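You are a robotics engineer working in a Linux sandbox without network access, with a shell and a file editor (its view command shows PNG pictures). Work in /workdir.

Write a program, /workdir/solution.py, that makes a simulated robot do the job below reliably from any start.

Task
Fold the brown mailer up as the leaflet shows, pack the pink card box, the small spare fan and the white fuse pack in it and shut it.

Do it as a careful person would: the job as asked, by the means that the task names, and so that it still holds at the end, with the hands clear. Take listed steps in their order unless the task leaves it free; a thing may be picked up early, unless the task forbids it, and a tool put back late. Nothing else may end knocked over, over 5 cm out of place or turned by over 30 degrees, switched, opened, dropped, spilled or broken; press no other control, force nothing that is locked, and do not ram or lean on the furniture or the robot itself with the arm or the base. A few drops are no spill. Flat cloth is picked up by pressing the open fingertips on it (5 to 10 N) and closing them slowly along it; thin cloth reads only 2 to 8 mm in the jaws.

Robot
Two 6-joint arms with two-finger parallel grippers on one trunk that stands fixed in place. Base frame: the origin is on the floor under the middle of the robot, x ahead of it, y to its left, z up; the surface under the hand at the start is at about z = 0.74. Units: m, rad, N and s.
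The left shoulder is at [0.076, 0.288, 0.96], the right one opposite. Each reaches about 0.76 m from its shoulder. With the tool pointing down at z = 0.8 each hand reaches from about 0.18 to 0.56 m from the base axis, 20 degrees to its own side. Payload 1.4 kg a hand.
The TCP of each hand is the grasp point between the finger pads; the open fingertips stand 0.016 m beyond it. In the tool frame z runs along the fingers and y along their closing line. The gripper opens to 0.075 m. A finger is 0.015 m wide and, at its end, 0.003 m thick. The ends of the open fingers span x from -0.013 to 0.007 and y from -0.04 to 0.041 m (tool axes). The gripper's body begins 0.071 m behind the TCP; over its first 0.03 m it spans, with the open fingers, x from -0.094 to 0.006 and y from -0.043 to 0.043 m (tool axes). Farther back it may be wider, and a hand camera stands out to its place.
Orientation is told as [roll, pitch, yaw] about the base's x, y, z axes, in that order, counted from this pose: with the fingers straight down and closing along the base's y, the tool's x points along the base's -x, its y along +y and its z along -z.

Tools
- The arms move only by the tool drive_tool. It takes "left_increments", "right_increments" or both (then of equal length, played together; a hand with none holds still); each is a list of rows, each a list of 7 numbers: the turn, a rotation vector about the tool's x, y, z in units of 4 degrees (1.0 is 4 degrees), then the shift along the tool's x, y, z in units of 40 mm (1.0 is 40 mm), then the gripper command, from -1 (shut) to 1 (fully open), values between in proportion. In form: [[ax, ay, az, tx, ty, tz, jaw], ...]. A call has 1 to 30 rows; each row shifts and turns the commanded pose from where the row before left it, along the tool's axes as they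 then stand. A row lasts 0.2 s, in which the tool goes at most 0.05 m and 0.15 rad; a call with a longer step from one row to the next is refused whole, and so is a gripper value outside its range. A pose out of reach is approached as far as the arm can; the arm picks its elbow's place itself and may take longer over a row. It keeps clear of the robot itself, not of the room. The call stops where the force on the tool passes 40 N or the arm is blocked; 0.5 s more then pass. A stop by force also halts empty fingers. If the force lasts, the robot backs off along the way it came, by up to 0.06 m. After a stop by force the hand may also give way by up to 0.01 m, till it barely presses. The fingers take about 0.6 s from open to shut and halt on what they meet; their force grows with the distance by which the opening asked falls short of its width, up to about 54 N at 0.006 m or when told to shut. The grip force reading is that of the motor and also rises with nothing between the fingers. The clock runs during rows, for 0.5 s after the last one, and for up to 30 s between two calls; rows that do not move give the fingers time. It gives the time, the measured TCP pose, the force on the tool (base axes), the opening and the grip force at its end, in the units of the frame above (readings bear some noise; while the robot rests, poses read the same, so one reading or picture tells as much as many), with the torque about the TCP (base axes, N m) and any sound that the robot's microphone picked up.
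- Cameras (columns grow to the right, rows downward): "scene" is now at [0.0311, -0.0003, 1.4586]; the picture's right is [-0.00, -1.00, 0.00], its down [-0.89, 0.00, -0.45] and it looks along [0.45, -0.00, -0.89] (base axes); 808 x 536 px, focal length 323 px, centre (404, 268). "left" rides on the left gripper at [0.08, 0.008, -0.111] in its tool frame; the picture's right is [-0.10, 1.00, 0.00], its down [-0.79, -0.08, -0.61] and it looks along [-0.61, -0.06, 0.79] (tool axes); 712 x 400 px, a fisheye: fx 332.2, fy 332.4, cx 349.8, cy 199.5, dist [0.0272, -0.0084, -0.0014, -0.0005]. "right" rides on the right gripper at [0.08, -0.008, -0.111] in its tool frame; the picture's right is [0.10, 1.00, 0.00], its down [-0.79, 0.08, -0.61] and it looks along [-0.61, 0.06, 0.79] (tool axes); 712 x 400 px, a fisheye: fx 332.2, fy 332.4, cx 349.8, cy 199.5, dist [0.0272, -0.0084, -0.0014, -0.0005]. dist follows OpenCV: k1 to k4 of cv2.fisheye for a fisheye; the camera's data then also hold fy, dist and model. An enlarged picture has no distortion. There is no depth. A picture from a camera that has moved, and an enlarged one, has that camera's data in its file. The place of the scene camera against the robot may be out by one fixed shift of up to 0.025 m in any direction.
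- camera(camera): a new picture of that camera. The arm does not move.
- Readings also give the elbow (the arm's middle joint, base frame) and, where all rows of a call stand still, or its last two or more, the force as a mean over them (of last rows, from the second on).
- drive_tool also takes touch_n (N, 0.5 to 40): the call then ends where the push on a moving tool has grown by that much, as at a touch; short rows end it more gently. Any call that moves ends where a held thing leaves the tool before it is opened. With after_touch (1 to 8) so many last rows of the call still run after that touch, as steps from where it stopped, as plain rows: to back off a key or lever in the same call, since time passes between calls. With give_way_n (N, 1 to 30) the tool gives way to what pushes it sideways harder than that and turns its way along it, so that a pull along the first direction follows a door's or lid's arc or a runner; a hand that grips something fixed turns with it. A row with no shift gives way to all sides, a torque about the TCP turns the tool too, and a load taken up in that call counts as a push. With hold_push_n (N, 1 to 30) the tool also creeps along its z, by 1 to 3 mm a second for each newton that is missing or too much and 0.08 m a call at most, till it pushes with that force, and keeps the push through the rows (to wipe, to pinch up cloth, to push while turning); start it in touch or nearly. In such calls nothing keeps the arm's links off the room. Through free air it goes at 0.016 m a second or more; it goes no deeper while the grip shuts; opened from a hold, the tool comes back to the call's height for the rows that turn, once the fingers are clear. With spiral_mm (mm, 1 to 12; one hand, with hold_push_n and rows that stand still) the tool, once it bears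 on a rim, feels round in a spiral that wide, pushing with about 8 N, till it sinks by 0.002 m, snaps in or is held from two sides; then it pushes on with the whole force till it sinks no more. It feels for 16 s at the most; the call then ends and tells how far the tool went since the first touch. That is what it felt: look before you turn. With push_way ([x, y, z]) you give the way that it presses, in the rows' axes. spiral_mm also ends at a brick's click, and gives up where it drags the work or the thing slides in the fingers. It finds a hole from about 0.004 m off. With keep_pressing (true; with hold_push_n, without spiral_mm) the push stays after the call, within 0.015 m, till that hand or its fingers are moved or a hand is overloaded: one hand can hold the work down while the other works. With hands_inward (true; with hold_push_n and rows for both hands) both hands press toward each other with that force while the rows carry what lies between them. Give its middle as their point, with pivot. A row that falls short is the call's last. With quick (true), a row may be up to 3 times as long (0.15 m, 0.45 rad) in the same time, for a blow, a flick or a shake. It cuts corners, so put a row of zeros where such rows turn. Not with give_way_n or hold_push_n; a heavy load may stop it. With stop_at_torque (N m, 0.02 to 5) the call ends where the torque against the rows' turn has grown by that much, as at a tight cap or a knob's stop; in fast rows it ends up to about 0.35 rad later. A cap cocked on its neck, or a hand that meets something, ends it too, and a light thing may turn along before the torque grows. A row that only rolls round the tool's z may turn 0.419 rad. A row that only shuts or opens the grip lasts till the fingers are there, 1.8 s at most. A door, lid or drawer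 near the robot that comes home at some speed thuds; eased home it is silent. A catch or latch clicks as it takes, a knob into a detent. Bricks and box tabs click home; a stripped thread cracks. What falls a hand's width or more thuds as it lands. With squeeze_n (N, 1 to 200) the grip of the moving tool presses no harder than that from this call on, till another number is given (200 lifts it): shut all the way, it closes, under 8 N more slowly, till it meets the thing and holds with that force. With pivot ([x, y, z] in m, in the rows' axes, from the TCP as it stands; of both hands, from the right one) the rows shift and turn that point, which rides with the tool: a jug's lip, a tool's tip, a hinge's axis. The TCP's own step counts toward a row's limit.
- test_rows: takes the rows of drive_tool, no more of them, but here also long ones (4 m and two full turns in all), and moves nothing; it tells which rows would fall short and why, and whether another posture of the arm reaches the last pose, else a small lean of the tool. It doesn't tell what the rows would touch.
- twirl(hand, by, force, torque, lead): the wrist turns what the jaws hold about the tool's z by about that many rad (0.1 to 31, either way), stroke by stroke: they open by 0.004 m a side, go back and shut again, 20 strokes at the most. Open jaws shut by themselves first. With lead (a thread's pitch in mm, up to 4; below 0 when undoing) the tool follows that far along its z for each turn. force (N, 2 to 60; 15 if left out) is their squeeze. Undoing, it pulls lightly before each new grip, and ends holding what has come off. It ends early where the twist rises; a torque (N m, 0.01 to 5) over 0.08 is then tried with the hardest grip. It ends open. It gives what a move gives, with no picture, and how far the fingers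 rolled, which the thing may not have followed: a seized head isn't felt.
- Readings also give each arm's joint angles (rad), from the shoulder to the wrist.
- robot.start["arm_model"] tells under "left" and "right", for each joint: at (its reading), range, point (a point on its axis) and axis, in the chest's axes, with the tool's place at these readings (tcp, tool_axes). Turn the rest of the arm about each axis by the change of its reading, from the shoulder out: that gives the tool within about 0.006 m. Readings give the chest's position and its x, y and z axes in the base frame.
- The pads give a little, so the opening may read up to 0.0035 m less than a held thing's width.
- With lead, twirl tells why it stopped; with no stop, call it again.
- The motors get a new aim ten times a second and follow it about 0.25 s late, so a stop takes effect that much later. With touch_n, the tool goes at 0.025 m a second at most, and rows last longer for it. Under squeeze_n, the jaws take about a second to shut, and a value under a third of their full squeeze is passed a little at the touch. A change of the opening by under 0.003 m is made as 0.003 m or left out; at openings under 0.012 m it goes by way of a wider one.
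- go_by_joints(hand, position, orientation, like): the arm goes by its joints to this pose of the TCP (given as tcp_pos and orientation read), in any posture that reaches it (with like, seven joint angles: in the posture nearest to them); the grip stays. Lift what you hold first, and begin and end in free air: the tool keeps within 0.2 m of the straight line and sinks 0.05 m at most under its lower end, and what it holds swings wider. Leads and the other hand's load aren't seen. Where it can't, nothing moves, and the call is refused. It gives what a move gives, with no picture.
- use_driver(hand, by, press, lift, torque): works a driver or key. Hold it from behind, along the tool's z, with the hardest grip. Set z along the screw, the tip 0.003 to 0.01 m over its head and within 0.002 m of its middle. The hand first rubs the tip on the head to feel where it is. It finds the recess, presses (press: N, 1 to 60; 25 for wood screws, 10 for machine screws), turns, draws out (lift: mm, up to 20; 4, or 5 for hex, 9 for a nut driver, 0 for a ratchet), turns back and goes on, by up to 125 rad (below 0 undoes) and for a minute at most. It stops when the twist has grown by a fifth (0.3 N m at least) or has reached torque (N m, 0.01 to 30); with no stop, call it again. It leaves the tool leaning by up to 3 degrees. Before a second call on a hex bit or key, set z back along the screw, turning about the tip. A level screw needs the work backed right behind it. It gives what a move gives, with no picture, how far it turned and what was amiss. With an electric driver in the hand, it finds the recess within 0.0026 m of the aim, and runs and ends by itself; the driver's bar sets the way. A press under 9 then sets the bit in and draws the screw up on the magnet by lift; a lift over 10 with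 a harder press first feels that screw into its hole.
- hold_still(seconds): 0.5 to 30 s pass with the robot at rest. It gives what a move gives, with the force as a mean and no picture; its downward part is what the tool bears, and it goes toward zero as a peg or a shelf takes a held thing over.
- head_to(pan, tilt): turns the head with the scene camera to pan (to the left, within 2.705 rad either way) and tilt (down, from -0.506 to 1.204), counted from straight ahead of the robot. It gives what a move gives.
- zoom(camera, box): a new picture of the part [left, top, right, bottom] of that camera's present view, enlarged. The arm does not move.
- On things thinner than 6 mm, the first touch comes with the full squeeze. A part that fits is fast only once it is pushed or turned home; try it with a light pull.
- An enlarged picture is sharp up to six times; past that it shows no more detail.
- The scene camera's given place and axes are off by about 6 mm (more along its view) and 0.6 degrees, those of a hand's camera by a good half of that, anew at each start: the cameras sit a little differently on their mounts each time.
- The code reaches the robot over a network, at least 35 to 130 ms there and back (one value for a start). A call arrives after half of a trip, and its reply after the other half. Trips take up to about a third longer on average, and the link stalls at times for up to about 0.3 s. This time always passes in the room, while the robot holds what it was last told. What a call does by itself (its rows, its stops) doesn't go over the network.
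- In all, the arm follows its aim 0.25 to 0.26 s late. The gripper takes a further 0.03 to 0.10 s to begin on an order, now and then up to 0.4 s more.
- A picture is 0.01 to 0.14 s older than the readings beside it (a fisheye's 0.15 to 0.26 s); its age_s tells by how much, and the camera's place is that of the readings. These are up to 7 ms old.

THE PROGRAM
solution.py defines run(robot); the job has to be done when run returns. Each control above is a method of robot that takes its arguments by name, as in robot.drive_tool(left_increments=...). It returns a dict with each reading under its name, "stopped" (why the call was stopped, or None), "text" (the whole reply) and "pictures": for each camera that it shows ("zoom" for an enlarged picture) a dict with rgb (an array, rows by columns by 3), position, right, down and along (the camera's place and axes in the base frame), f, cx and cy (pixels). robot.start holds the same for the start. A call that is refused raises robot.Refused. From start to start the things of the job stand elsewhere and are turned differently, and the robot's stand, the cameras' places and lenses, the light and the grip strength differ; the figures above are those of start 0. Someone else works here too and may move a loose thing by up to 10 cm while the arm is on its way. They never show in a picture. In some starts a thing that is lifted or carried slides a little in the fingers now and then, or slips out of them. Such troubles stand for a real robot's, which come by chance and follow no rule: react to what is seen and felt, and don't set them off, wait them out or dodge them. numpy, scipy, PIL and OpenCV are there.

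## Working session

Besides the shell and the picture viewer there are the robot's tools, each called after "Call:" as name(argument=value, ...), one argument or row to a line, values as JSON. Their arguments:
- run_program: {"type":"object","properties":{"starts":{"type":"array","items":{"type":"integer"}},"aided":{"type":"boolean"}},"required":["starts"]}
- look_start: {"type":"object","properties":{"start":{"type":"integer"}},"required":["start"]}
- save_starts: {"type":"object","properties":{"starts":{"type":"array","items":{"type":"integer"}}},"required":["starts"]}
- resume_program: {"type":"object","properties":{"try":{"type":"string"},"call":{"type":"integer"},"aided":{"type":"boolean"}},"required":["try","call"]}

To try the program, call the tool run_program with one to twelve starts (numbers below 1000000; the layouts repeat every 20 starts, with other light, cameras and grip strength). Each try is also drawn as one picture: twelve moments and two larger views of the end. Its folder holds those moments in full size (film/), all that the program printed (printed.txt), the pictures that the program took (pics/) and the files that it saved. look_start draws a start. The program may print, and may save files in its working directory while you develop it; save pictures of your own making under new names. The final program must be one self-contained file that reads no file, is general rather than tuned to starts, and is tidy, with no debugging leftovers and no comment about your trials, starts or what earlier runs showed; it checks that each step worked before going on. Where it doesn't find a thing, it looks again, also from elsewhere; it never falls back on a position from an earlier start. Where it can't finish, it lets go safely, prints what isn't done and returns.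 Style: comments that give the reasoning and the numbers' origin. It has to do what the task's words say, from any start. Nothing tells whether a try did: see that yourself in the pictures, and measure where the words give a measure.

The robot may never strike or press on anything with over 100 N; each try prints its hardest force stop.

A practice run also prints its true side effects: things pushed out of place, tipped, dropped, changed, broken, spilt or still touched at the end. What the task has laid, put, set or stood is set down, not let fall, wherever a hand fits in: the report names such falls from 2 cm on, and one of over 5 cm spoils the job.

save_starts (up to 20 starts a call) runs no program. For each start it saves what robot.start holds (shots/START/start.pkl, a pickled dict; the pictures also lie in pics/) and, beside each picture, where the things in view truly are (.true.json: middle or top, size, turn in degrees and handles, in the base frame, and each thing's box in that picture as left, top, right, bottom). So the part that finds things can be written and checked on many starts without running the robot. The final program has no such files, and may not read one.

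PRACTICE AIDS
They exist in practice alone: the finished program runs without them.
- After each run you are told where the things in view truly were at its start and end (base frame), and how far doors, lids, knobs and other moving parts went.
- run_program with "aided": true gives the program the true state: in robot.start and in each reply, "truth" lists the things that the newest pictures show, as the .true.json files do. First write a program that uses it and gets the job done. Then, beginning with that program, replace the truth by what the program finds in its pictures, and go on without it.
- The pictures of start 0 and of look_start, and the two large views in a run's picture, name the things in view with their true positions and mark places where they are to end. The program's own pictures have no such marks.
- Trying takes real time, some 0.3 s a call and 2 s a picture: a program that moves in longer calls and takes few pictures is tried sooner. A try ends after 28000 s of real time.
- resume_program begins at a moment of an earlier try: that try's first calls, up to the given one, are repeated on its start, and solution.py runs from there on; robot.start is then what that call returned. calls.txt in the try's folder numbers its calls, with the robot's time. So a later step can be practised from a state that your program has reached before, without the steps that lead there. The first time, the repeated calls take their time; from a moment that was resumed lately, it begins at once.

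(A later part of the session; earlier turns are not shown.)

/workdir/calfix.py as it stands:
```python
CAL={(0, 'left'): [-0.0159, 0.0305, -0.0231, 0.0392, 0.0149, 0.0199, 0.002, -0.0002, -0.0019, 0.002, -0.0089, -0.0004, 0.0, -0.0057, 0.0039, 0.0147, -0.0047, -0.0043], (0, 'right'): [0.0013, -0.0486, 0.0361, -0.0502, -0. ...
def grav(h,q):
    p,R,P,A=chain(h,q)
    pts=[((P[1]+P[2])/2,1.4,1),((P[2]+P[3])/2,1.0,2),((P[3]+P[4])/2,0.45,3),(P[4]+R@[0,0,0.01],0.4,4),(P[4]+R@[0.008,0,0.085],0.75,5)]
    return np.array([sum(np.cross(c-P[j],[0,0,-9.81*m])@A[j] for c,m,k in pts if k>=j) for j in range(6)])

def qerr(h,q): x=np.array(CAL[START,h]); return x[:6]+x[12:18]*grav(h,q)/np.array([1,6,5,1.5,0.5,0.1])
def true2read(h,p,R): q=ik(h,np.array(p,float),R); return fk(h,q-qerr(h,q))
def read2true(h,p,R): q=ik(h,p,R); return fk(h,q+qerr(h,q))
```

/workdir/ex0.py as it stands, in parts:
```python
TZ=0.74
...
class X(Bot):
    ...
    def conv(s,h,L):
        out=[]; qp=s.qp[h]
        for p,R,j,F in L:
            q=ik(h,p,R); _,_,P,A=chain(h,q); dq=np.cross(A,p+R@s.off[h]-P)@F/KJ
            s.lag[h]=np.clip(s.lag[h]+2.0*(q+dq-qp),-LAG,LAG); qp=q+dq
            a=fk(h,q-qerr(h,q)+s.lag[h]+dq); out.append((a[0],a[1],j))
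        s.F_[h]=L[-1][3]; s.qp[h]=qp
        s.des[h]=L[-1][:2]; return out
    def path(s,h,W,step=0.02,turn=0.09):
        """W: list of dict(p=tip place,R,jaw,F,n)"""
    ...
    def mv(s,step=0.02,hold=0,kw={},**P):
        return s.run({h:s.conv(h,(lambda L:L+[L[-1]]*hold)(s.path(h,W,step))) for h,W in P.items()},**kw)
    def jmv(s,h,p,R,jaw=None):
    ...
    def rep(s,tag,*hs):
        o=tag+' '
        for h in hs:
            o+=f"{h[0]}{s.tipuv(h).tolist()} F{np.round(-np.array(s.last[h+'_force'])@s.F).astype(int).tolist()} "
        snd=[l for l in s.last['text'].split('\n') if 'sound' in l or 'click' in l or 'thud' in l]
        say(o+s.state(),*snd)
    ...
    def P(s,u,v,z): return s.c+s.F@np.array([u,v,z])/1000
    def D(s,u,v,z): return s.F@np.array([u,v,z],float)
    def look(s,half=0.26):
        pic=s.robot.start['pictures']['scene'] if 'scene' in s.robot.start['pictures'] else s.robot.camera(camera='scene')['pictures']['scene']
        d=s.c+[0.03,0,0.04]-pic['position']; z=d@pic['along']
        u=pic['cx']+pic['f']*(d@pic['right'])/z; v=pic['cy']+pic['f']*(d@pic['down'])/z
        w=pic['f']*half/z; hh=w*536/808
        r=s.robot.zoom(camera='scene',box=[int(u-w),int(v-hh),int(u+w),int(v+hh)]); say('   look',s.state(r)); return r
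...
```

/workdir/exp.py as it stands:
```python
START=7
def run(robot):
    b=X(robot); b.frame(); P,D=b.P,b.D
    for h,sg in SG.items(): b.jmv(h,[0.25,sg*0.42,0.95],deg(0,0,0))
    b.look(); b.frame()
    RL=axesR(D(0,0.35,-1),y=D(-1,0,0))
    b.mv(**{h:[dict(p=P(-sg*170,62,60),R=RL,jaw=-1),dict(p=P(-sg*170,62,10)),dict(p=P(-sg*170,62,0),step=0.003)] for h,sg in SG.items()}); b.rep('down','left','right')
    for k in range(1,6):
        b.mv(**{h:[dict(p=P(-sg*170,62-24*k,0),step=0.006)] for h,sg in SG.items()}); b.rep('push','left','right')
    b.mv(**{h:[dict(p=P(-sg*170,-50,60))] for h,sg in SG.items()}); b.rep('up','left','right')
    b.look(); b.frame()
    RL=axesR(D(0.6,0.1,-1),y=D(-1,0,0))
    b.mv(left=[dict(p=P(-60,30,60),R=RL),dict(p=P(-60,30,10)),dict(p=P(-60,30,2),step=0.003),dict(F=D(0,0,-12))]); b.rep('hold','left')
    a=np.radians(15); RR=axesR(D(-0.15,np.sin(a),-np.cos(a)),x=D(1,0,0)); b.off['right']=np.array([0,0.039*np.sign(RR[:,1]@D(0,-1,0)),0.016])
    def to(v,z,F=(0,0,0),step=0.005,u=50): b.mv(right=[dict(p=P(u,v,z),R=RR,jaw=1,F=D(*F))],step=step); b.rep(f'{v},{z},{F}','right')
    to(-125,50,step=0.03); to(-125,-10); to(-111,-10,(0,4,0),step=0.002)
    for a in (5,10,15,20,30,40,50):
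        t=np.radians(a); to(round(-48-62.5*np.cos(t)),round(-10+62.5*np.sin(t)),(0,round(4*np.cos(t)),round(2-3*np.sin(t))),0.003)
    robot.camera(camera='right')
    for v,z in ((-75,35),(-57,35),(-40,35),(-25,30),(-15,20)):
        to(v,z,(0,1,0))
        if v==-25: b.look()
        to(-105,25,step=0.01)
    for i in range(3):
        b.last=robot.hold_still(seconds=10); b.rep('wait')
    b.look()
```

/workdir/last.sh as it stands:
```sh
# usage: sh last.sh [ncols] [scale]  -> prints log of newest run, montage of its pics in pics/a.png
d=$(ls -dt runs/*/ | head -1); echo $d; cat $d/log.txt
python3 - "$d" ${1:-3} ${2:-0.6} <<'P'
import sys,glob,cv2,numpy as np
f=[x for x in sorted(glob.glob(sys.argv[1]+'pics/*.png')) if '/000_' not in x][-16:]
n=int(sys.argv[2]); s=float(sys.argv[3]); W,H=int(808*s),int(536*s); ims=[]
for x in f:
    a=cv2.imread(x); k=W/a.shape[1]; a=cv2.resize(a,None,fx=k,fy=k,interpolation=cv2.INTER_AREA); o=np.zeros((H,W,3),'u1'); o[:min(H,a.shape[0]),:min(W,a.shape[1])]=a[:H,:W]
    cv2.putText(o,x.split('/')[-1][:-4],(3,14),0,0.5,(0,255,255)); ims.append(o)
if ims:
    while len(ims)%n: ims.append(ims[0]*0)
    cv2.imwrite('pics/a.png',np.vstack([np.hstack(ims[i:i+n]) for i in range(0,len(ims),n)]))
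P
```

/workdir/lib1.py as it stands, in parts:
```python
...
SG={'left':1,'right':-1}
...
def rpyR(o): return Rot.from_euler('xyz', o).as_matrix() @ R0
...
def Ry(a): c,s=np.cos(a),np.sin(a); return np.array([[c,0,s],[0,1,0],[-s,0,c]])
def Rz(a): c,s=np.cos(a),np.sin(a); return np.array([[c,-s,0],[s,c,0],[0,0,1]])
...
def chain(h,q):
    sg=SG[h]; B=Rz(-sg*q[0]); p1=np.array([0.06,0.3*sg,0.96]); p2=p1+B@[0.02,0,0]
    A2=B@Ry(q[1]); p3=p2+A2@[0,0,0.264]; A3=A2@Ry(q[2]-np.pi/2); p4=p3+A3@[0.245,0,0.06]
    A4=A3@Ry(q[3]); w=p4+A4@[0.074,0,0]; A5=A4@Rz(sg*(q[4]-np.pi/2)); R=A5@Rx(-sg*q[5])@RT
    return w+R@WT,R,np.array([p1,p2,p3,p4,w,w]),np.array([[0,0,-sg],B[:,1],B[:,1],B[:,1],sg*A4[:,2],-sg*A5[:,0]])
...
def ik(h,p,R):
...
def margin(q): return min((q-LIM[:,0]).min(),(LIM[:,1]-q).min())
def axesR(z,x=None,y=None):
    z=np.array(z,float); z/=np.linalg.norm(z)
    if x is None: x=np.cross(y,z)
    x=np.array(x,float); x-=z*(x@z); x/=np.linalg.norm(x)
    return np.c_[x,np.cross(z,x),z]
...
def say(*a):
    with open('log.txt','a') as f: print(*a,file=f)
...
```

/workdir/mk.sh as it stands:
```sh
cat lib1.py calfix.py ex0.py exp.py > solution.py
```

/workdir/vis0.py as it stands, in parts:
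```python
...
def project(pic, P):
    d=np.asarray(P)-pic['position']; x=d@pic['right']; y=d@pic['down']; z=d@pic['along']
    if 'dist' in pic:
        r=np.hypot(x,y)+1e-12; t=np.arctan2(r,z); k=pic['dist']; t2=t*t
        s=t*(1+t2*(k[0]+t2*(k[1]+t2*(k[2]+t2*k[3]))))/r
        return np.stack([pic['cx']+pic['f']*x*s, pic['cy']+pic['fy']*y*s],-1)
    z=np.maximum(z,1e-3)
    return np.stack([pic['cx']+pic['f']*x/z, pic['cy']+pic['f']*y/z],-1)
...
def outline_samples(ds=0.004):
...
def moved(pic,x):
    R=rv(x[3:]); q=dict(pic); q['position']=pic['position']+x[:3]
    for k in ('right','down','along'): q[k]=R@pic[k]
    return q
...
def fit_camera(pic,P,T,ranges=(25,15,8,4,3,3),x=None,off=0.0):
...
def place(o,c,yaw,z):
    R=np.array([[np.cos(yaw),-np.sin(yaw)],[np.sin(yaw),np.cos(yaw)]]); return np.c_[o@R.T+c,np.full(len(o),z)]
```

Call:
run_program(
  starts=[7],
  aided=true,
)

```text
start 7: the program ran to its end; ended at 98 s after 38 calls; force stops 0; side effects: spares box is still touched; picture: runs/016_start7/film.png
truly, at the start (base frame, m): brown mailer middle [0.471, -0.017, 0.741], turned -84.0 degrees; pink card box middle [0.396, -0.326, 0.748], turned 34.0 degrees; brown mailer inside top [0.475, -0.017, 0.743], turned -84.0 degrees; small spare fan middle [0.555, 0.193, 0.748], turned 56.0 degrees; white fuse pack middle [0.508, -0.331, 0.748], turned 91.0 degrees; brown mailer right front ear middle [0.401, -0.132, 0.741], turned to -0.0 degrees (shut 90.0, open 0.0); brown mailer right inner wall middle [0.49, -0.205, 0.741], turned to -0.0 degrees (shut 90.0, open 0.0); brown mailer right wall top middle [0.487, -0.171, 0.741], turned to -0.0 degrees (shut 90.0, open 0.0); brown mailer right outer wall middle [0.483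, -0.136, 0.741], turned to -0.0 degrees (shut 90.0, open 0.0); brown mailer front wall middle [0.389, -0.026, 0.741], turned to 0.0 degrees (shut 90.0, open 0.0); brown mailer right back ear middle [0.563, -0.116, 0.741], turned to 0.0 degrees (shut 90.0, open 0.0); brown mailer left inner wall middle [0.451, 0.171, 0.741], turned to -0.0 degrees (shut 90.0, open 0.0); brown mailer left front ear middle [0.379, 0.082, 0.741], turned to -0.0 degrees (shut 90.0, open 0.0); brown mailer back wall middle [0.554, -0.008, 0.741], turned to -0.0 degrees (shut 90.0, open 0.0); brown mailer left wall top middle [0.455, 0.137, 0.741], turned to -0.0 degrees (shut 90.0, open 0.0); brown mailer right lid wing middle [0.645, -0.1, 0.741], turned to 0.0 degrees (shut 90.0, open 0.0)
truly, at the end (base frame, m): brown mailer middle [0.374, -0.031, 0.741], turned -79.0 degrees; pink card box middle [0.396, -0.326, 0.748], turned 34.0 degrees; brown mailer inside top [0.378, -0.03, 0.743], turned -79.0 degrees; small spare fan middle [0.555, 0.193, 0.748], turned 56.0 degrees; white fuse pack middle [0.508, -0.331, 0.748], turned 91.0 degrees; brown mailer left outer wall middle [0.353, 0.087, 0.742], turned to 0.1 degrees (shut 90.0, open 0.0); brown mailer front wall middle [0.293, -0.046, 0.742], turned to -0.0 degrees (shut 90.0, open 0.0); brown mailer left back ear middle [0.435, 0.09, 0.742], turned to 0.1 degrees (shut 90.0, open 0.0); brown mailer right front ear middle [0.314, -0.151, 0.742], turned to 0.0 degrees (shut 90.0, open 0.0); brown mailer left wall top middle [0.346, 0.122, 0.742], turned to -0.1 degrees (shut 90.0, open 0.0); brown mailer back wall middle [0.456, -0.015, 0.742], turned to 0.0 degrees (shut 90.0, open 0.0); brown mailer left front ear middle [0.275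, 0.06, 0.741], turned to 0.0 degrees (shut 90.0, open 0.0); brown mailer right outer wall middle [0.396, -0.149, 0.742], turned to 0.0 degrees (shut 90.0, open 0.0); brown mailer left inner wall middle [0.34, 0.155, 0.742], turned to 0.1 degrees (shut 90.0, open 0.0); brown mailer left lid wing middle [0.518, 0.098, 0.742], turned to 0.0 degrees (shut 90.0, open 0.0); brown mailer right wall top middle [0.403, -0.183, 0.742], turned to -0.1 degrees (shut 90.0, open 0.0)
truly, parts that move: brown mailer right front ear turns from 90 (shut) to 0 (open) degrees: -0 at the start, -0 to 0.1 on the way, 0 at the end; brown mailer right inner wall turns from 90 (shut) to 0 (open) degrees: -0 at the start, -0 to 0.1 on the way, 0.1 at the end; brown mailer right wall top turns from 90 (shut) to 0 (open) degrees: -0 at the start, -0.1 to -0 on the way, -0.1 at the end; brown mailer right outer wall turns from 90 (shut) to 0 (open) degrees: -0 at the start, -0 to -0 on the way, 0 at the end; brown mailer front wall turns from 90 (shut) to 0 (open) degrees: 0 at the start, 0 to 11.9 on the way, -0 at the end; brown mailer right back ear turns from 90 (shut) to 0 (open) degrees: 0 at the start, 0 to 0 on the way, 0 at the end; brown mailer left inner wall turns from 90 (shut) to 0 (open) degrees: -0 at the start, -0 to 0.1 on the way, 0.1 at the end; brown mailer left front ear turns from 90 (shut) to 0 (open) degrees: -0 at the start, -0 to -0 on the way, 0 at the end
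```

```bash
cd /workdir && sh last.sh 3 0.6 | tail -n +11
```

```text
hold l[-61.7, 25.3, -0.2] F[1, 0, -14] M[0.367, -0.028, 0.741],-84.0,0 
-125,50,(0, 0, 0) r[50.4, -125.3, 49.3] F[2, -2, 1] 
-125,-10,(0, 0, 0) r[52.4, -128.0, -12.3] F[-1, 1, -4] 
-111,-10,(0, 4, 0) r[50.5, -108.2, -10.2] F[-3, 6, -2] M[0.368, -0.029, 0.741],-83.0,0 
-110,-5,(0, 4, 2) r[53.2, -105.4, -5.1] F[1, 3, 3] M[0.37, -0.029, 0.741],-82.0,0 fw=4
-110,1,(0, 4, 1) r[54.1, -104.5, -0.1] F[-1, 3, 4] M[0.371, -0.029, 0.742],-82.0,0 fw=9
-108,6,(0, 4, 1) r[54.8, -103.3, 4.1] F[-1, 2, 4] M[0.371, -0.03, 0.742],-81.0,0 fw=12
-107,11,(0, 4, 1) r[55.5, -102.9, 8.4] F[-1, 3, 5] M[0.372, -0.03, 0.742],-81.0,0 fw=12
-102,21,(0, 3, 1) r[44.7, -86.0, 29.6] F[1, 0, 1] M[0.374, -0.031, 0.741],-79.0,0 
-96,30,(0, 3, 0) r[41.9, -75.1, 35.6] F[1, 1, 2] 
-88,38,(0, 3, 0) r[42.2, -65.8, 44.3] F[0, 0, 2] 
-75,35,(0, 1, 0) r[48.0, -67.4, 36.4] F[-1, 2, 0] 
-105,25,(0, 0, 0) r[50.8, -104.6, 25.2] F[2, -2, 2] 
-57,35,(0, 1, 0) r[47.0, -49.2, 36.6] F[-1, 3, 0] 
-105,25,(0, 0, 0) r[51.8, -105.3, 24.6] F[1, -3, 1] 
-40,35,(0, 1, 0) r[49.4, -32.3, 36.4] F[-2, 3, 0] 
-105,25,(0, 0, 0) r[50.7, -105.9, 24.5] F[2, -3, 1] 
-25,30,(0, 1, 0) r[48.7, -15.7, 32.5] F[-2, 4, -1] 
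   look 
-105,25,(0, 0, 0) r[51.9, -105.0, 24.7] F[1, -2, 0] 
-15,20,(0, 1, 0) r[49.1, -6.1, 21.6] F[-2, 4, -1] 
-105,25,(0, 0, 0) r[51.8, -105.6, 23.3] F[1, -2, 1] 
wait 
wait 
wait 
   look 
```

```bash
cd /workdir && python3 - <<'E'
s=open('exp.py').read()
a=s.index("    RL=axesR(D(0.6,0.1,-1)")
s=s[:a]+'''    RL=axesR(D(0.8,0,-1),y=D(0,1,0))
    b.mv(left=[dict(p=P(-35,8,60),R=RL,jaw=1),dict(p=P(-35,8,10)),dict(p=P(-35,8,2),step=0.003),dict(F=D(0,0,-20))]); b.rep('hold','left')
    a=np.radians(17); RR=axesR(D(-0.25,np.sin(a),-np.cos(a)),x=D(1,0,0)); b.off['right']=np.array([0,0.039*np.sign(RR[:,1]@D(0,-1,0)),0.016])
    def to(v,z,F=(0,0,0),step=0.005,u=30): b.mv(right=[dict(p=P(u,v,z),R=RR,jaw=1,F=D(*F))],step=step); b.rep(f'{v},{z},{F}','right')
    to(-125,50,step=0.03); to(-125,-20); to(-109,-20,(0,4,0),step=0.002)
    for a in (5,10,15,20,25,30,40,50):
        t=np.radians(a); to(round(-46-62.5*np.cos(t)),round(-20+62.5*np.sin(t)),(0,round(4*np.cos(t)),round(2-3*np.sin(t))),0.003)
    robot.camera(camera='right')
    for v,z in ((-75,30),(-57,30),(-40,30)):
        to(v,z,(0,1,0))
        if v==-40: b.look()
        to(-105,20,step=0.01)
    for i in range(3):
        b.last=robot.hold_still(seconds=10); b.rep('wait')
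    b.look()
'''
open('exp.py','w').write(s)
E
sh mk.sh
```

```text
(no output)
```

Call:
run_program(
  starts=[7],
  aided=true,
)

```text
start 7: the program ran to its end; ended at 89 s after 36 calls; force stops 0; side effects: spares box is still touched; picture: runs/017_start7/film.png
truly, at the start (base frame, m): brown mailer middle [0.471, -0.017, 0.741], turned -84.0 degrees; pink card box middle [0.396, -0.326, 0.748], turned 34.0 degrees; brown mailer inside top [0.475, -0.017, 0.743], turned -84.0 degrees; small spare fan middle [0.555, 0.193, 0.748], turned 56.0 degrees; white fuse pack middle [0.508, -0.331, 0.748], turned 91.0 degrees; brown mailer right front ear middle [0.401, -0.132, 0.741], turned to -0.0 degrees (shut 90.0, open 0.0); brown mailer right inner wall middle [0.49, -0.205, 0.741], turned to -0.0 degrees (shut 90.0, open 0.0); brown mailer right wall top middle [0.487, -0.171, 0.741], turned to -0.0 degrees (shut 90.0, open 0.0); brown mailer right outer wall middle [0.483, -0.136, 0.741], turned to -0.0 degrees (shut 90.0, open 0.0); brown mailer front wall middle [0.389, -0.026, 0.741], turned to 0.0 degrees (shut 90.0, open 0.0); brown mailer right back ear middle [0.563, -0.116, 0.741], turned to 0.0 degrees (shut 90.0, open 0.0); brown mailer left inner wall middle [0.451, 0.171, 0.741], turned to -0.0 degrees (shut 90.0, open 0.0); brown mailer left front ear middle [0.379, 0.082, 0.741], turned to -0.0 degrees (shut 90.0, open 0.0); brown mailer back wall middle [0.554, -0.008, 0.741], turned to -0.0 degrees (shut 90.0, open 0.0); brown mailer left wall top middle [0.455, 0.137, 0.741], turned to -0.0 degrees (shut 90.0, open 0.0); brown mailer right lid wing middle [0.645, -0.1, 0.741], turned to 0.0 degrees (shut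 90.0, open 0.0)
truly, at the end (base frame, m): brown mailer middle [0.369, -0.029, 0.741], turned -84.0 degrees; pink card box middle [0.396, -0.326, 0.748], turned 34.0 degrees; brown mailer inside top [0.373, -0.028, 0.743], turned -84.0 degrees; small spare fan middle [0.555, 0.193, 0.748], turned 56.0 degrees; white fuse pack middle [0.508, -0.331, 0.748], turned 91.0 degrees; brown mailer front wall middle [0.287, -0.037, 0.742], turned to 0.1 degrees (shut 90.0, open 0.0); brown mailer right front ear middle [0.299, -0.144, 0.742], turned to 0.0 degrees (shut 90.0, open 0.0); brown mailer left outer wall middle [0.356, 0.091, 0.742], turned to 0.1 degrees (shut 90.0, open 0.0); brown mailer back wall middle [0.452, -0.02, 0.741], turned to 0.0 degrees (shut 90.0, open 0.0); brown mailer left back ear middle [0.439, 0.087, 0.742], turned to 0.1 degrees (shut 90.0, open 0.0); brown mailer left wall top middle [0.353, 0.125, 0.742], turned to -0.1 degrees (shut 90.0, open 0.0); brown mailer left front ear middle [0.277, 0.07, 0.742], turned to 0.0 degrees (shut 90.0, open 0.0); brown mailer right outer wall middle [0.382, -0.148, 0.742], turned to 0.0 degrees (shut 90.0, open 0.0); brown mailer left inner wall middle [0.349, 0.159, 0.742], turned to 0.1 degrees (shut 90.0, open 0.0); brown mailer right wall top middle [0.385, -0.183, 0.742], turned to -0.1 degrees (shut 90.0, open 0.0); brown mailer lid middle [0.533, -0.011, 0.742], turned to -0.0 degrees (shut 90.0, open 0.0)
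truly, parts that move: brown mailer right front ear turns from 90 (shut) to 0 (open) degrees: -0 at the start, -0 to -0 on the way, 0 at the end; brown mailer right inner wall turns from 90 (shut) to 0 (open) degrees: -0 at the start, -0 to 0.1 on the way, 0.1 at the end; brown mailer right wall top turns from 90 (shut) to 0 (open) degrees: -0 at the start, -0.1 to -0 on the way, -0.1 at the end; brown mailer right outer wall turns from 90 (shut) to 0 (open) degrees: -0 at the start, -0 to -0 on the way, 0 at the end; brown mailer front wall turns from 90 (shut) to 0 (open) degrees: 0 at the start, 0 to 0.1 on the way, 0.1 at the end; brown mailer right back ear turns from 90 (shut) to 0 (open) degrees: 0 at the start, 0 to 0 on the way, 0 at the end; brown mailer left inner wall turns from 90 (shut) to 0 (open) degrees: -0 at the start, -0 to 0.2 on the way, 0.1 at the end; brown mailer left front ear turns from 90 (shut) to 0 (open) degrees: -0 at the start, -0 to -0 on the way, 0 at the end
```

```bash
cd /workdir && sh last.sh 2 0.7 | tail -n +11
```

```text
hold l[-39.6, 0.4, -0.6] F[1, 1, -25] M[0.368, -0.029, 0.741],-84.0,0 
-125,50,(0, 0, 0) r[30.3, -125.0, 49.3] F[1, -1, -1] 
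-125,-20,(0, 0, 0) r[31.2, -126.6, -17.2] F[-2, 3, -9] 
-109,-20,(0, 4, 0) r[33.0, -121.0, -16.5] F[-3, 19, -15] 
-108,-15,(0, 4, 2) r[34.7, -120.3, -14.1] F[1, 10, -2] 
-108,-9,(0, 4, 1) r[37.2, -118.2, -13.7] F[-1, 8, 4] 
-106,-4,(0, 4, 1) r[38.5, -117.8, -12.6] F[-3, 10, 2] 
-105,1,(0, 4, 1) r[41.3, -118.4, -9.2] F[2, 7, 7] 
-103,6,(0, 4, 1) r[43.3, -120.2, -4.7] F[-1, 7, 7] 
-100,11,(0, 3, 1) r[44.7, -122.4, -1.1] F[1, 7, 8] 
-94,20,(0, 3, 0) r[48.0, -123.9, 4.5] F[1, 7, 7] 
-86,28,(0, 3, 0) r[51.4, -125.7, 9.2] F[1, 8, 9] M[0.368, -0.029, 0.742],-84.0,0 
-75,30,(0, 1, 0) r[52.9, -130.5, 13.5] F[-3, 15, 2] M[0.368, -0.029, 0.741],-84.0,0 
-105,20,(0, 0, 0) r[45.1, -128.9, 10.8] F[1, 1, 3] 
-57,30,(0, 1, 0) r[57.2, -131.3, 20.1] F[-6, 22, -7] 
-105,20,(0, 0, 0) r[45.0, -128.3, 11.1] F[1, 1, 3] 
-40,30,(0, 1, 0) r[62.0, -128.7, 14.7] F[-5, 22, -5] M[0.369, -0.029, 0.741],-84.0,0 
   look 
-105,20,(0, 0, 0) r[46.2, -128.2, 10.9] F[-1, 2, 3] 
wait 
wait 
wait 
   look 
```

View /workdir/pics/a.png

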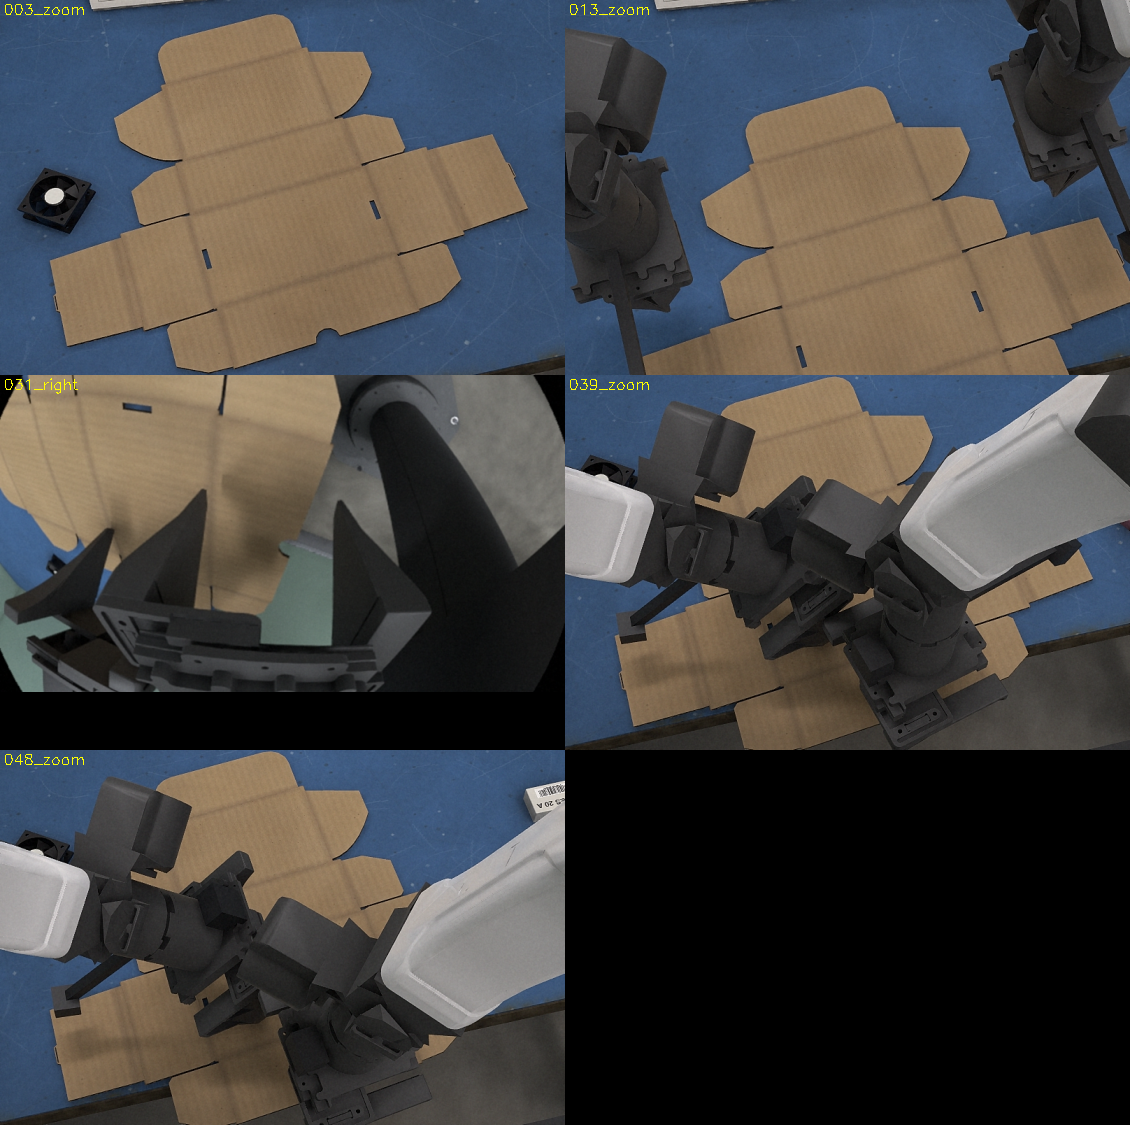

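```bash
cd /workdir && cat grip.py | head -60; cat vis0.py; ls runs; ls pics
```

```text
from lib0 import *
out,cal,start=pickle.load(open('runs/005_start0/log.pkl','rb'))
ims=[]
sc=start['pictures']['scene'];P=np.array([0.36,0.0,1.12]); ray=P-sc['position']; ray/=np.linalg.norm(ray)
PS=[(np.array([0.3589,-0.0008,1.126]),rv(np.radians([-0.3,-1.2,0.3]))@axesR([0,-1,0],y=ray)),(np.array([0.361,-0.0002,1.1175]),rv(np.radians([1.9,-13.6,-0.4]))@axesR([0,-1,0],x=-ray))]
for k,(name,r) in enumerate(out):
    z=r['pictures']['zoom']; p,R=PS[k//2]
    S=3000 if k%2==0 else 7000
    zr=(-0.22,0.04) if k%2==0 else (-0.07,0.0414)
    ar=((-0.11,0.09) if name=='side' else (-0.1,0.1)) if k%2==0 else ((-0.055,0.0307) if name=='side' else (-0.043,0.0427))
    a,b_=np.meshgrid(zr[0]+np.arange(780)/S,ar[0]+np.arange(600)/S)
    ax=R[:,0] if name=='side' else R[:,1]
    P=p+a[...,None]*R[:,2]+b_[...,None]*ax-z['position']; d=P@z['along']
    im=cv2.remap(z['rgb'],(z['cx']+z['f']*(P@z['right'])/d).astype('f4'),(z['cy']+z['f']*(P@z['down'])/d).astype('f4'),cv2.INTER_CUBIC)
    im=np.ascontiguousarray((255*(im/255.)**0.6).astype('u1')[:,:,::-1])
    st=2 if k%2==0 else 1
    for c in range(-22,10,st):
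        x=int((c/100-zr[0])*S); cv2.line(im,(x,0),(x,8),(0,255,255)); cv2.putText(im,str(c),(x-8,22),0,0.4,(0,255,255))
        y=int((c/100-ar[0])*S); cv2.line(im,(0,y),(8,y),(0,255,255)); cv2.putText(im,str(c),(10,y+4),0,0.4,(0,255,255))
    cv2.circle(im,(int(-zr[0]*S),int(-ar[0]*S)),3,(0,0,255),-1)
    ims.append(im)
cv2.imwrite('pics/a.png',np.vstack([np.hstack(ims[:2]),np.hstack(ims[2:])]))
from scipy.ndimage import map_coordinates
def project(pic, P):
    d=np.asarray(P)-pic['position']; x=d@pic['right']; y=d@pic['down']; z=d@pic['along']
    if 'dist' in pic:
        r=np.hypot(x,y)+1e-12; t=np.arctan2(r,z); k=pic['dist']; t2=t*t
        s=t*(1+t2*(k[0]+t2*(k[1]+t2*(k[2]+t2*k[3]))))/r
        return np.stack([pic['cx']+pic['f']*x*s, pic['cy']+pic['fy']*y*s],-1)
    z=np.maximum(z,1e-3)
    return np.stack([pic['cx']+pic['f']*x/z, pic['cy']+pic['f']*y/z],-1)
def half_outline():
    a=np.radians(np.linspace(90,0,6)); notch=np.c_[11*np.cos(a),-115+11*np.sin(a)]
    b=np.radians(np.linspace(0,90,6)); corner=np.c_[53+20*np.cos(b),250.5+20*np.sin(b)]
    return np.vstack([notch,[[86,-115],[86,-113],[109.5,-111.3],[133.2,-97],[133.2,-59],[129.7,-55.2],[110,-54.8],[110,-53.3],[152.6,-53.3],[152.6,-49],[220.3,-46.3],[220.3,46.3],[152.6,49],[152.6,53.3],[110,53.3],[110,54.8],[129.7,55.2],[133.2,59],[133.2,97],[109.5,111.3],[86,113],[86,115],[78,115],[78,117.5],[89,119.3],[99.5,124],[116,139],[131.7,160.5],[131.7,190],[78,208],[78,215.3],[73,215.3]],corner,[[0,270.5]]])/1000
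def outline():
    h=half_outline(); return np.vstack([h,(h*[-1,1])[::-1][1:-1]])
def outline_samples(ds=0.004):
    o=outline(); P=[];T=[]
    for a,b in zip(o,np.roll(o,-1,0)):
        L=np.linalg.norm(b-a)
        if L<0.0033: continue
        n=max(1,int((L-0.003)/ds))
        for k in range(n):
            p=a+(b-a)*(k+0.5)/n
            if abs(abs(p[1])-0.054)<0.002 and abs(p[0])<0.136: continue
            if abs(p[0])>0.22 and abs(p[1])<0.013: continue
            P.append(p); T.append((b-a)/L)
    return np.array(P),np.array(T)
def brown(rgb):
    f=cv2.GaussianBlur(rgb.astype('f4'),(0,0),0.8); return f[...,0]-f[...,2]*0.8
def moved(pic,x):
    R=rv(x[3:]); q=dict(pic); q['position']=pic['position']+x[:3]
    for k in ('right','down','along'): q[k]=R@pic[k]
    return q
def edge_search(img,uv,nrm,rng):
    s=np.arange(-rng,rng+0.01,0.5); G=uv[:,None]+nrm[:,None]*s[None,:,None]
    v=map_coordinates(img,[G[...,1],G[...,0]],order=1,mode='nearest')
    g=v[:,:-4]-v[:,4:]; k=np.clip(g.argmax(1),1,g.shape[1]-2); i=np.arange(len(k))
    a,b,c=g[i,k-1],g[i,k],g[i,k+1]; off=np.clip(0.5*(a-c)/np.minimum(a-2*b+c,-1e-6),-1,1)
    return s[k+2]+0.5*off,b
def fit_camera(pic,P,T,ranges=(25,15,8,4,3,3),x=None,off=0.0):
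    img=brown(pic['rgb']); x=np.zeros(6) if x is None else x.copy(); H,W=img.shape
    for rng in ranges:
        c=moved(pic,x); uv=project(c,P); t=project(c,P+T*1e-3)-uv; t/=np.linalg.norm(t,axis=1)[:,None]; n=np.c_[-t[:,1],t[:,0]]
        ok=(uv[:,0]>4)&(uv[:,0]<W-4)&(uv[:,1]>4)&(uv[:,1]<H-4)
        d,g=edge_search(img,uv,n,rng); ok&=g>0.35*np.percentile(g[ok],80)
        J=np.stack([((project(moved(pic,x+1e-5*e),P)-uv)*n).sum(1)/1e-5 for e in np.eye(6)],1)
        dx=np.zeros(6)
        for it in range(8):
            r=d-J@dx; w=ok/(1+(r/(rng/(3+it)))**2)**2
            pr=np.diag([1/0.01**2]*3+[1/0.05**2]*3)*(rng/4)**2
            dx=np.linalg.solve(J.T@(J*w[:,None])+pr,J.T@(w*d)-pr@x)
        x+=dx
    inl=ok&(np.abs(r)<1)
    return x,inl.sum(),np.sqrt(np.mean(r[inl]**2))
def draw(pic,polys,col=(255,0,0),im=None):
    im=pic['rgb'].copy() if im is None else im
    for P in polys:
        Q=np.vstack([np.linspace(a,b,6) for a,b in zip(P,np.roll(P,-1,0))])
        cv2.polylines(im,[np.round(project(pic,Q)*16).astype('i4')],True,col,1,cv2.LINE_AA,4)
    return im
def place(o,c,yaw,z):
    R=np.array([[np.cos(yaw),-np.sin(yaw)],[np.sin(yaw),np.cos(yaw)]]); return np.c_[o@R.T+c,np.full(len(o),z)]
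002_start16
003_start16
004_start0
005_start0
006_start0
006_start7
007_start0
008_start0
009_start7
010_start7
011_start7
012_start7
013_start0
014_start7
015_start7
016_start7
017_start7
a.png
all.png
rect.png
```

```bash
cd /workdir && python3 grip.py
```

```text
(no output)
```

View /workdir/pics/a.png

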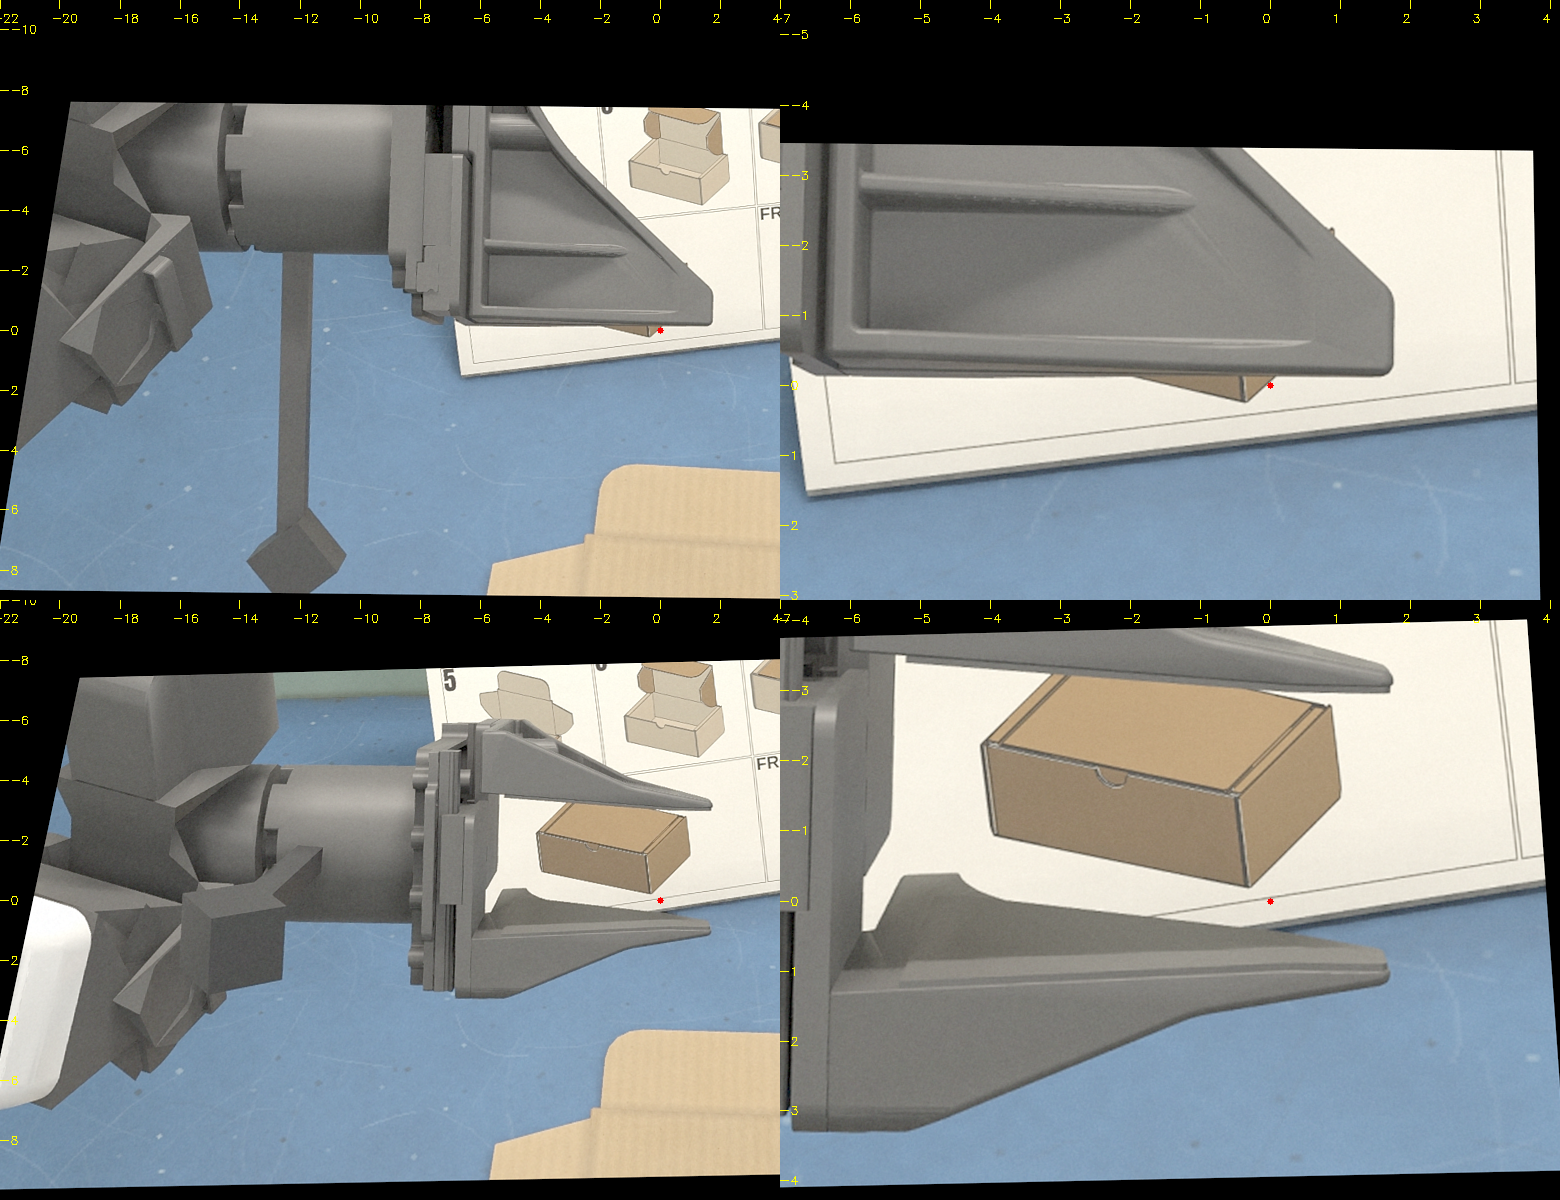

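```bash
cd /workdir && cat > geo.py <<'E'
def finger_pts(sg,op):
    """outline points of one finger (tool frame, m)"""
    prof=[(6.5,16,3),(-6,16,3),(6.5,3,5.5),(-19,3,5.5),(6.5,-11,8),(-34,-11,8),(6.5,-30,14),(-24,-30,14),(-54,-30,14),(6.5,-50,20),(-34,-50,20),(-73,-48,20),(6.5,-64,20),(-44,-64,20),(-94,-58,20)]
    return np.array([(x,sg*(op*500+k*t),z) for x,z,t in prof for k in (0,1)])/1000
def hand_spheres(h,q,op):
    p,R,P,A=chain(h,q); S=[]
    for sg in (1,-1): S+=[(*(p+R@a),0.002) for a in finger_pts(sg,op)]
    for x in (-80,-56,-32,-8):
        for y in (-29,0,29): S.append((*(p+R@np.array([x,y,-74])/1000),0.017))
    for z in (-105,-130,-155): S.append((*(p+R@np.array([-44,0,z])/1000),0.031))
    for x,r in ((5,8),(25,8),(45,8),(62,8),(84,20)): S.append((*(p+R@np.array([x,SG[h]*8*(x+20)/104,-118])/1000),r/1000))
    up=SG[h]*A[4]; ax=(P[4]-P[3])/0.074
    S.append((*(P[4]+0.05*up),0.04)); S.append((*P[4],0.036)); S.append((*(P[3]+0.04*up+0.03*ax),0.036)); S.append((*P[3],0.045))
    for t in np.linspace(0.12,1,8): S.append((*(P[3]+(P[2]-P[3])*t),0.042))
    return np.array(S)
E
cat > t9.py <<'E'
exec(open('lib1.py').read()); exec(open('vis0.py').read()); exec(open('geo.py').read()); START=0; exec(open('calfix.py').read())
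import json,glob
st=pickle.load(open('shots/0/start.pkl','rb')); pic=st['pictures']['scene']
print(pic.keys())
P2,T2=outline_samples(); yaw=np.radians(-94)
P=place(P2,[0.323,-0.016],yaw,0.7428); T=place(T2,[0,0],yaw,0)
x,n,r=fit_camera(pic,P,T); print(x,n,r); pic=moved(pic,x)
K=2; im=cv2.resize((255*(pic['rgb']/255.)**0.7).astype('u1'),None,fx=K,fy=K,interpolation=cv2.INTER_CUBIC)
for h in SG:
    q=np.array(st[h+'_joint angles']); q=ik(h,np.array(st[h+'_tcp_pos']),rpyR(st[h+'_orientation'])); q=q+qerr(h,q)
    for s in hand_spheres(h,q,0.075):
        uv=project(pic,s[:3]); d=np.linalg.norm(s[:3]-pic['position'])
        cv2.circle(im,tuple(int(v) for v in (uv+0.5)*K),int(pic['f']*K*s[3]/d),(255,255,0),1)
cv2.imwrite('pics/a.png',im[100:700,400:1400,::-1])
E
python3 t9.py
```

```text
dict_keys(['position', 'right', 'down', 'along', 'f', 'cx', 'cy', 'age_s', 'rgb'])
[ 0.0072  0.0003 -0.0053  0.004   0.0184 -0.0029] 329 0.25105652760454056
```

View /workdir/pics/a.png

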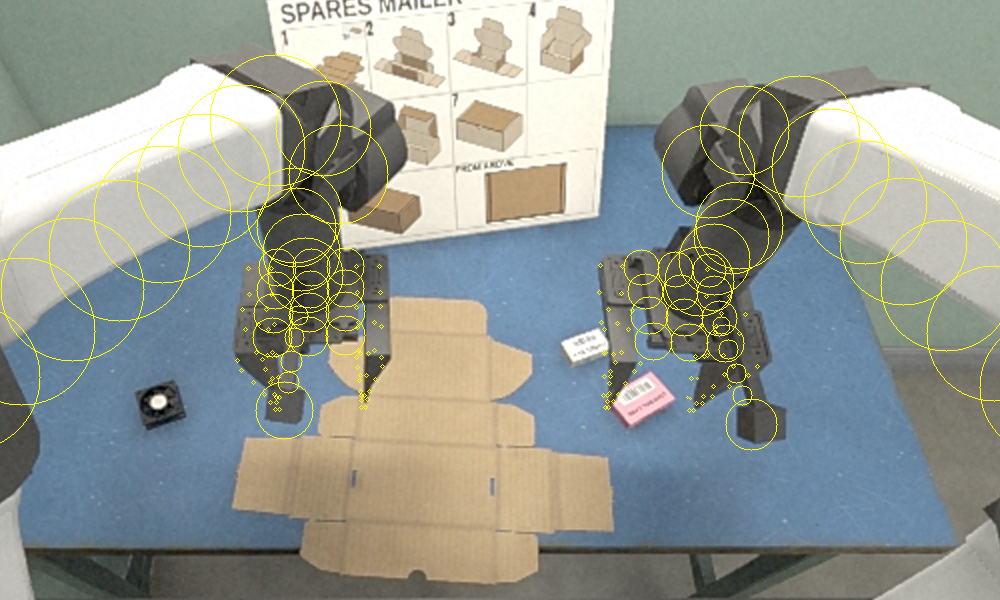

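```bash
cd /workdir && python3 - <<'E'
s=open('geo.py').read()
s=s.replace("S.append((*(P[4]+0.05*up),0.04))","S.append((*(P[4]+0.055*up),0.042))")
s=s.replace("    for t in np.linspace(0.12,1,8): S.append((*(P[3]+(P[2]-P[3])*t),0.042))","    fa=Rz(-SG[h]*q[0])@Ry(q[1]+q[2]-np.pi/2)[:,0]\n    for t in np.linspace(0.03,0.24,7): S.append((*(P[3]-fa*t),0.042))")
s+='''def gap(A,B): return (np.linalg.norm(A[:,None,:3]-B[None,:,:3],axis=2)-A[:,None,3]-B[None,:,3]).min()
def stand_gap(S):
    d=np.hypot(np.maximum(S[:,0]-0.162,0),np.maximum(np.abs(S[:,2]-0.885)-0.01,0))-S[:,3]
    return min(d.min(),(np.hypot(S[:,0],S[:,1])-S[:,3]-0.06).min())
'''
open('geo.py','w').write(s)
s=open('ex0.py').read()
s=s.replace("""        return s.run({h:s.conv(h,(lambda L:L+[L[-1]]*hold)(s.path(h,W,step))) for h,W in P.items()},**kw)""","""        Ls={h:(lambda L:L+[L[-1]]*hold)(s.path(h,W,step)) for h,W in P.items()}; s.check(Ls)
        return s.run({h:s.conv(h,L) for h,L in Ls.items()},**kw)
    def check(s,Ls):
        n=max(map(len,Ls.values())); g=[]
        for k in sorted(set(list(range(0,n,2))+[n-1])):
            S={}
            for h in SG:
                p,R,j=Ls[h][min(k,len(Ls[h])-1)][:3] if h in Ls else (*s.des[h],s.jaw[h])
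                S[h]=hand_spheres(h,ik(h,p,R),(j+1)*0.0375)
            g.append((gap(S['left'],S['right']),min(stand_gap(a) for a in S.values()),min((a[a[:,3]>0.003,2]-a[a[:,3]>0.003,3]).min() for a in S.values())-TZ))
        g=np.min(g,0)
        if g.min()<0.008: say('   TIGHT hands,stand,table',np.round(g*1000))""")
open('ex0.py','w').write(s)
s=open('exp.py').read()
s=s.replace("RL=axesR(D(0.8,0,-1),y=D(0,1,0))","RL=axesR(D(0.95,0,-1),y=D(0,1,0))").replace("P(-35,8,","P(-55,8,").replace("D(-0.25,np.sin(a)","D(-0.45,np.sin(a)").replace("u=30","u=50")
open('exp.py','w').write(s)
E
echo "cat lib1.py geo.py calfix.py ex0.py exp.py > solution.py" > mk.sh; sh mk.sh
cat > t10.py <<'E'
exec(open('lib1.py').read()); exec(open('geo.py').read())
F=Rz(np.radians(-84)); c=np.array([0.368,-0.029,0.74]); P=lambda *a:c+F@np.array(a)/1000; D=lambda *a:F@np.array(a,float)
RL=axesR(D(0.95,0,-1),y=D(0,1,0)); a=np.radians(17); RR=axesR(D(-0.45,np.sin(a),-np.cos(a)),x=D(1,0,0))
qL=ik('left',P(-55,8,0)-RL@[0,0,0.016],RL); SL=hand_spheres('left',qL,0.075)
off=np.array([0,0.039*np.sign(RR[:,1]@D(0,-1,0)),0.016])
for v,z in ((-125,-20),(-90,20),(-40,30)):
    q=ik('right',P(50,v,z)-RR@off,RR); S=hand_spheres('right',q,0.075); print(margin(qL),margin(q),gap(SL,S),stand_gap(S),(S[:,2]-S[:,3])[S[:,3]>0.003].min()-0.74)
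E
python3 t10.py
```

```text
0.8823823998931446 0.4325743842168204 0.032509059336698884 0.0391122786410581 0.0475499251098509
0.8823823998931446 0.5814965345450034 0.0372504274901177 0.06812009773973979 0.08754992510985071
0.8823823998931446 0.7816789560122399 0.036475255300908706 0.11557069822081595 0.09754992510985094
```

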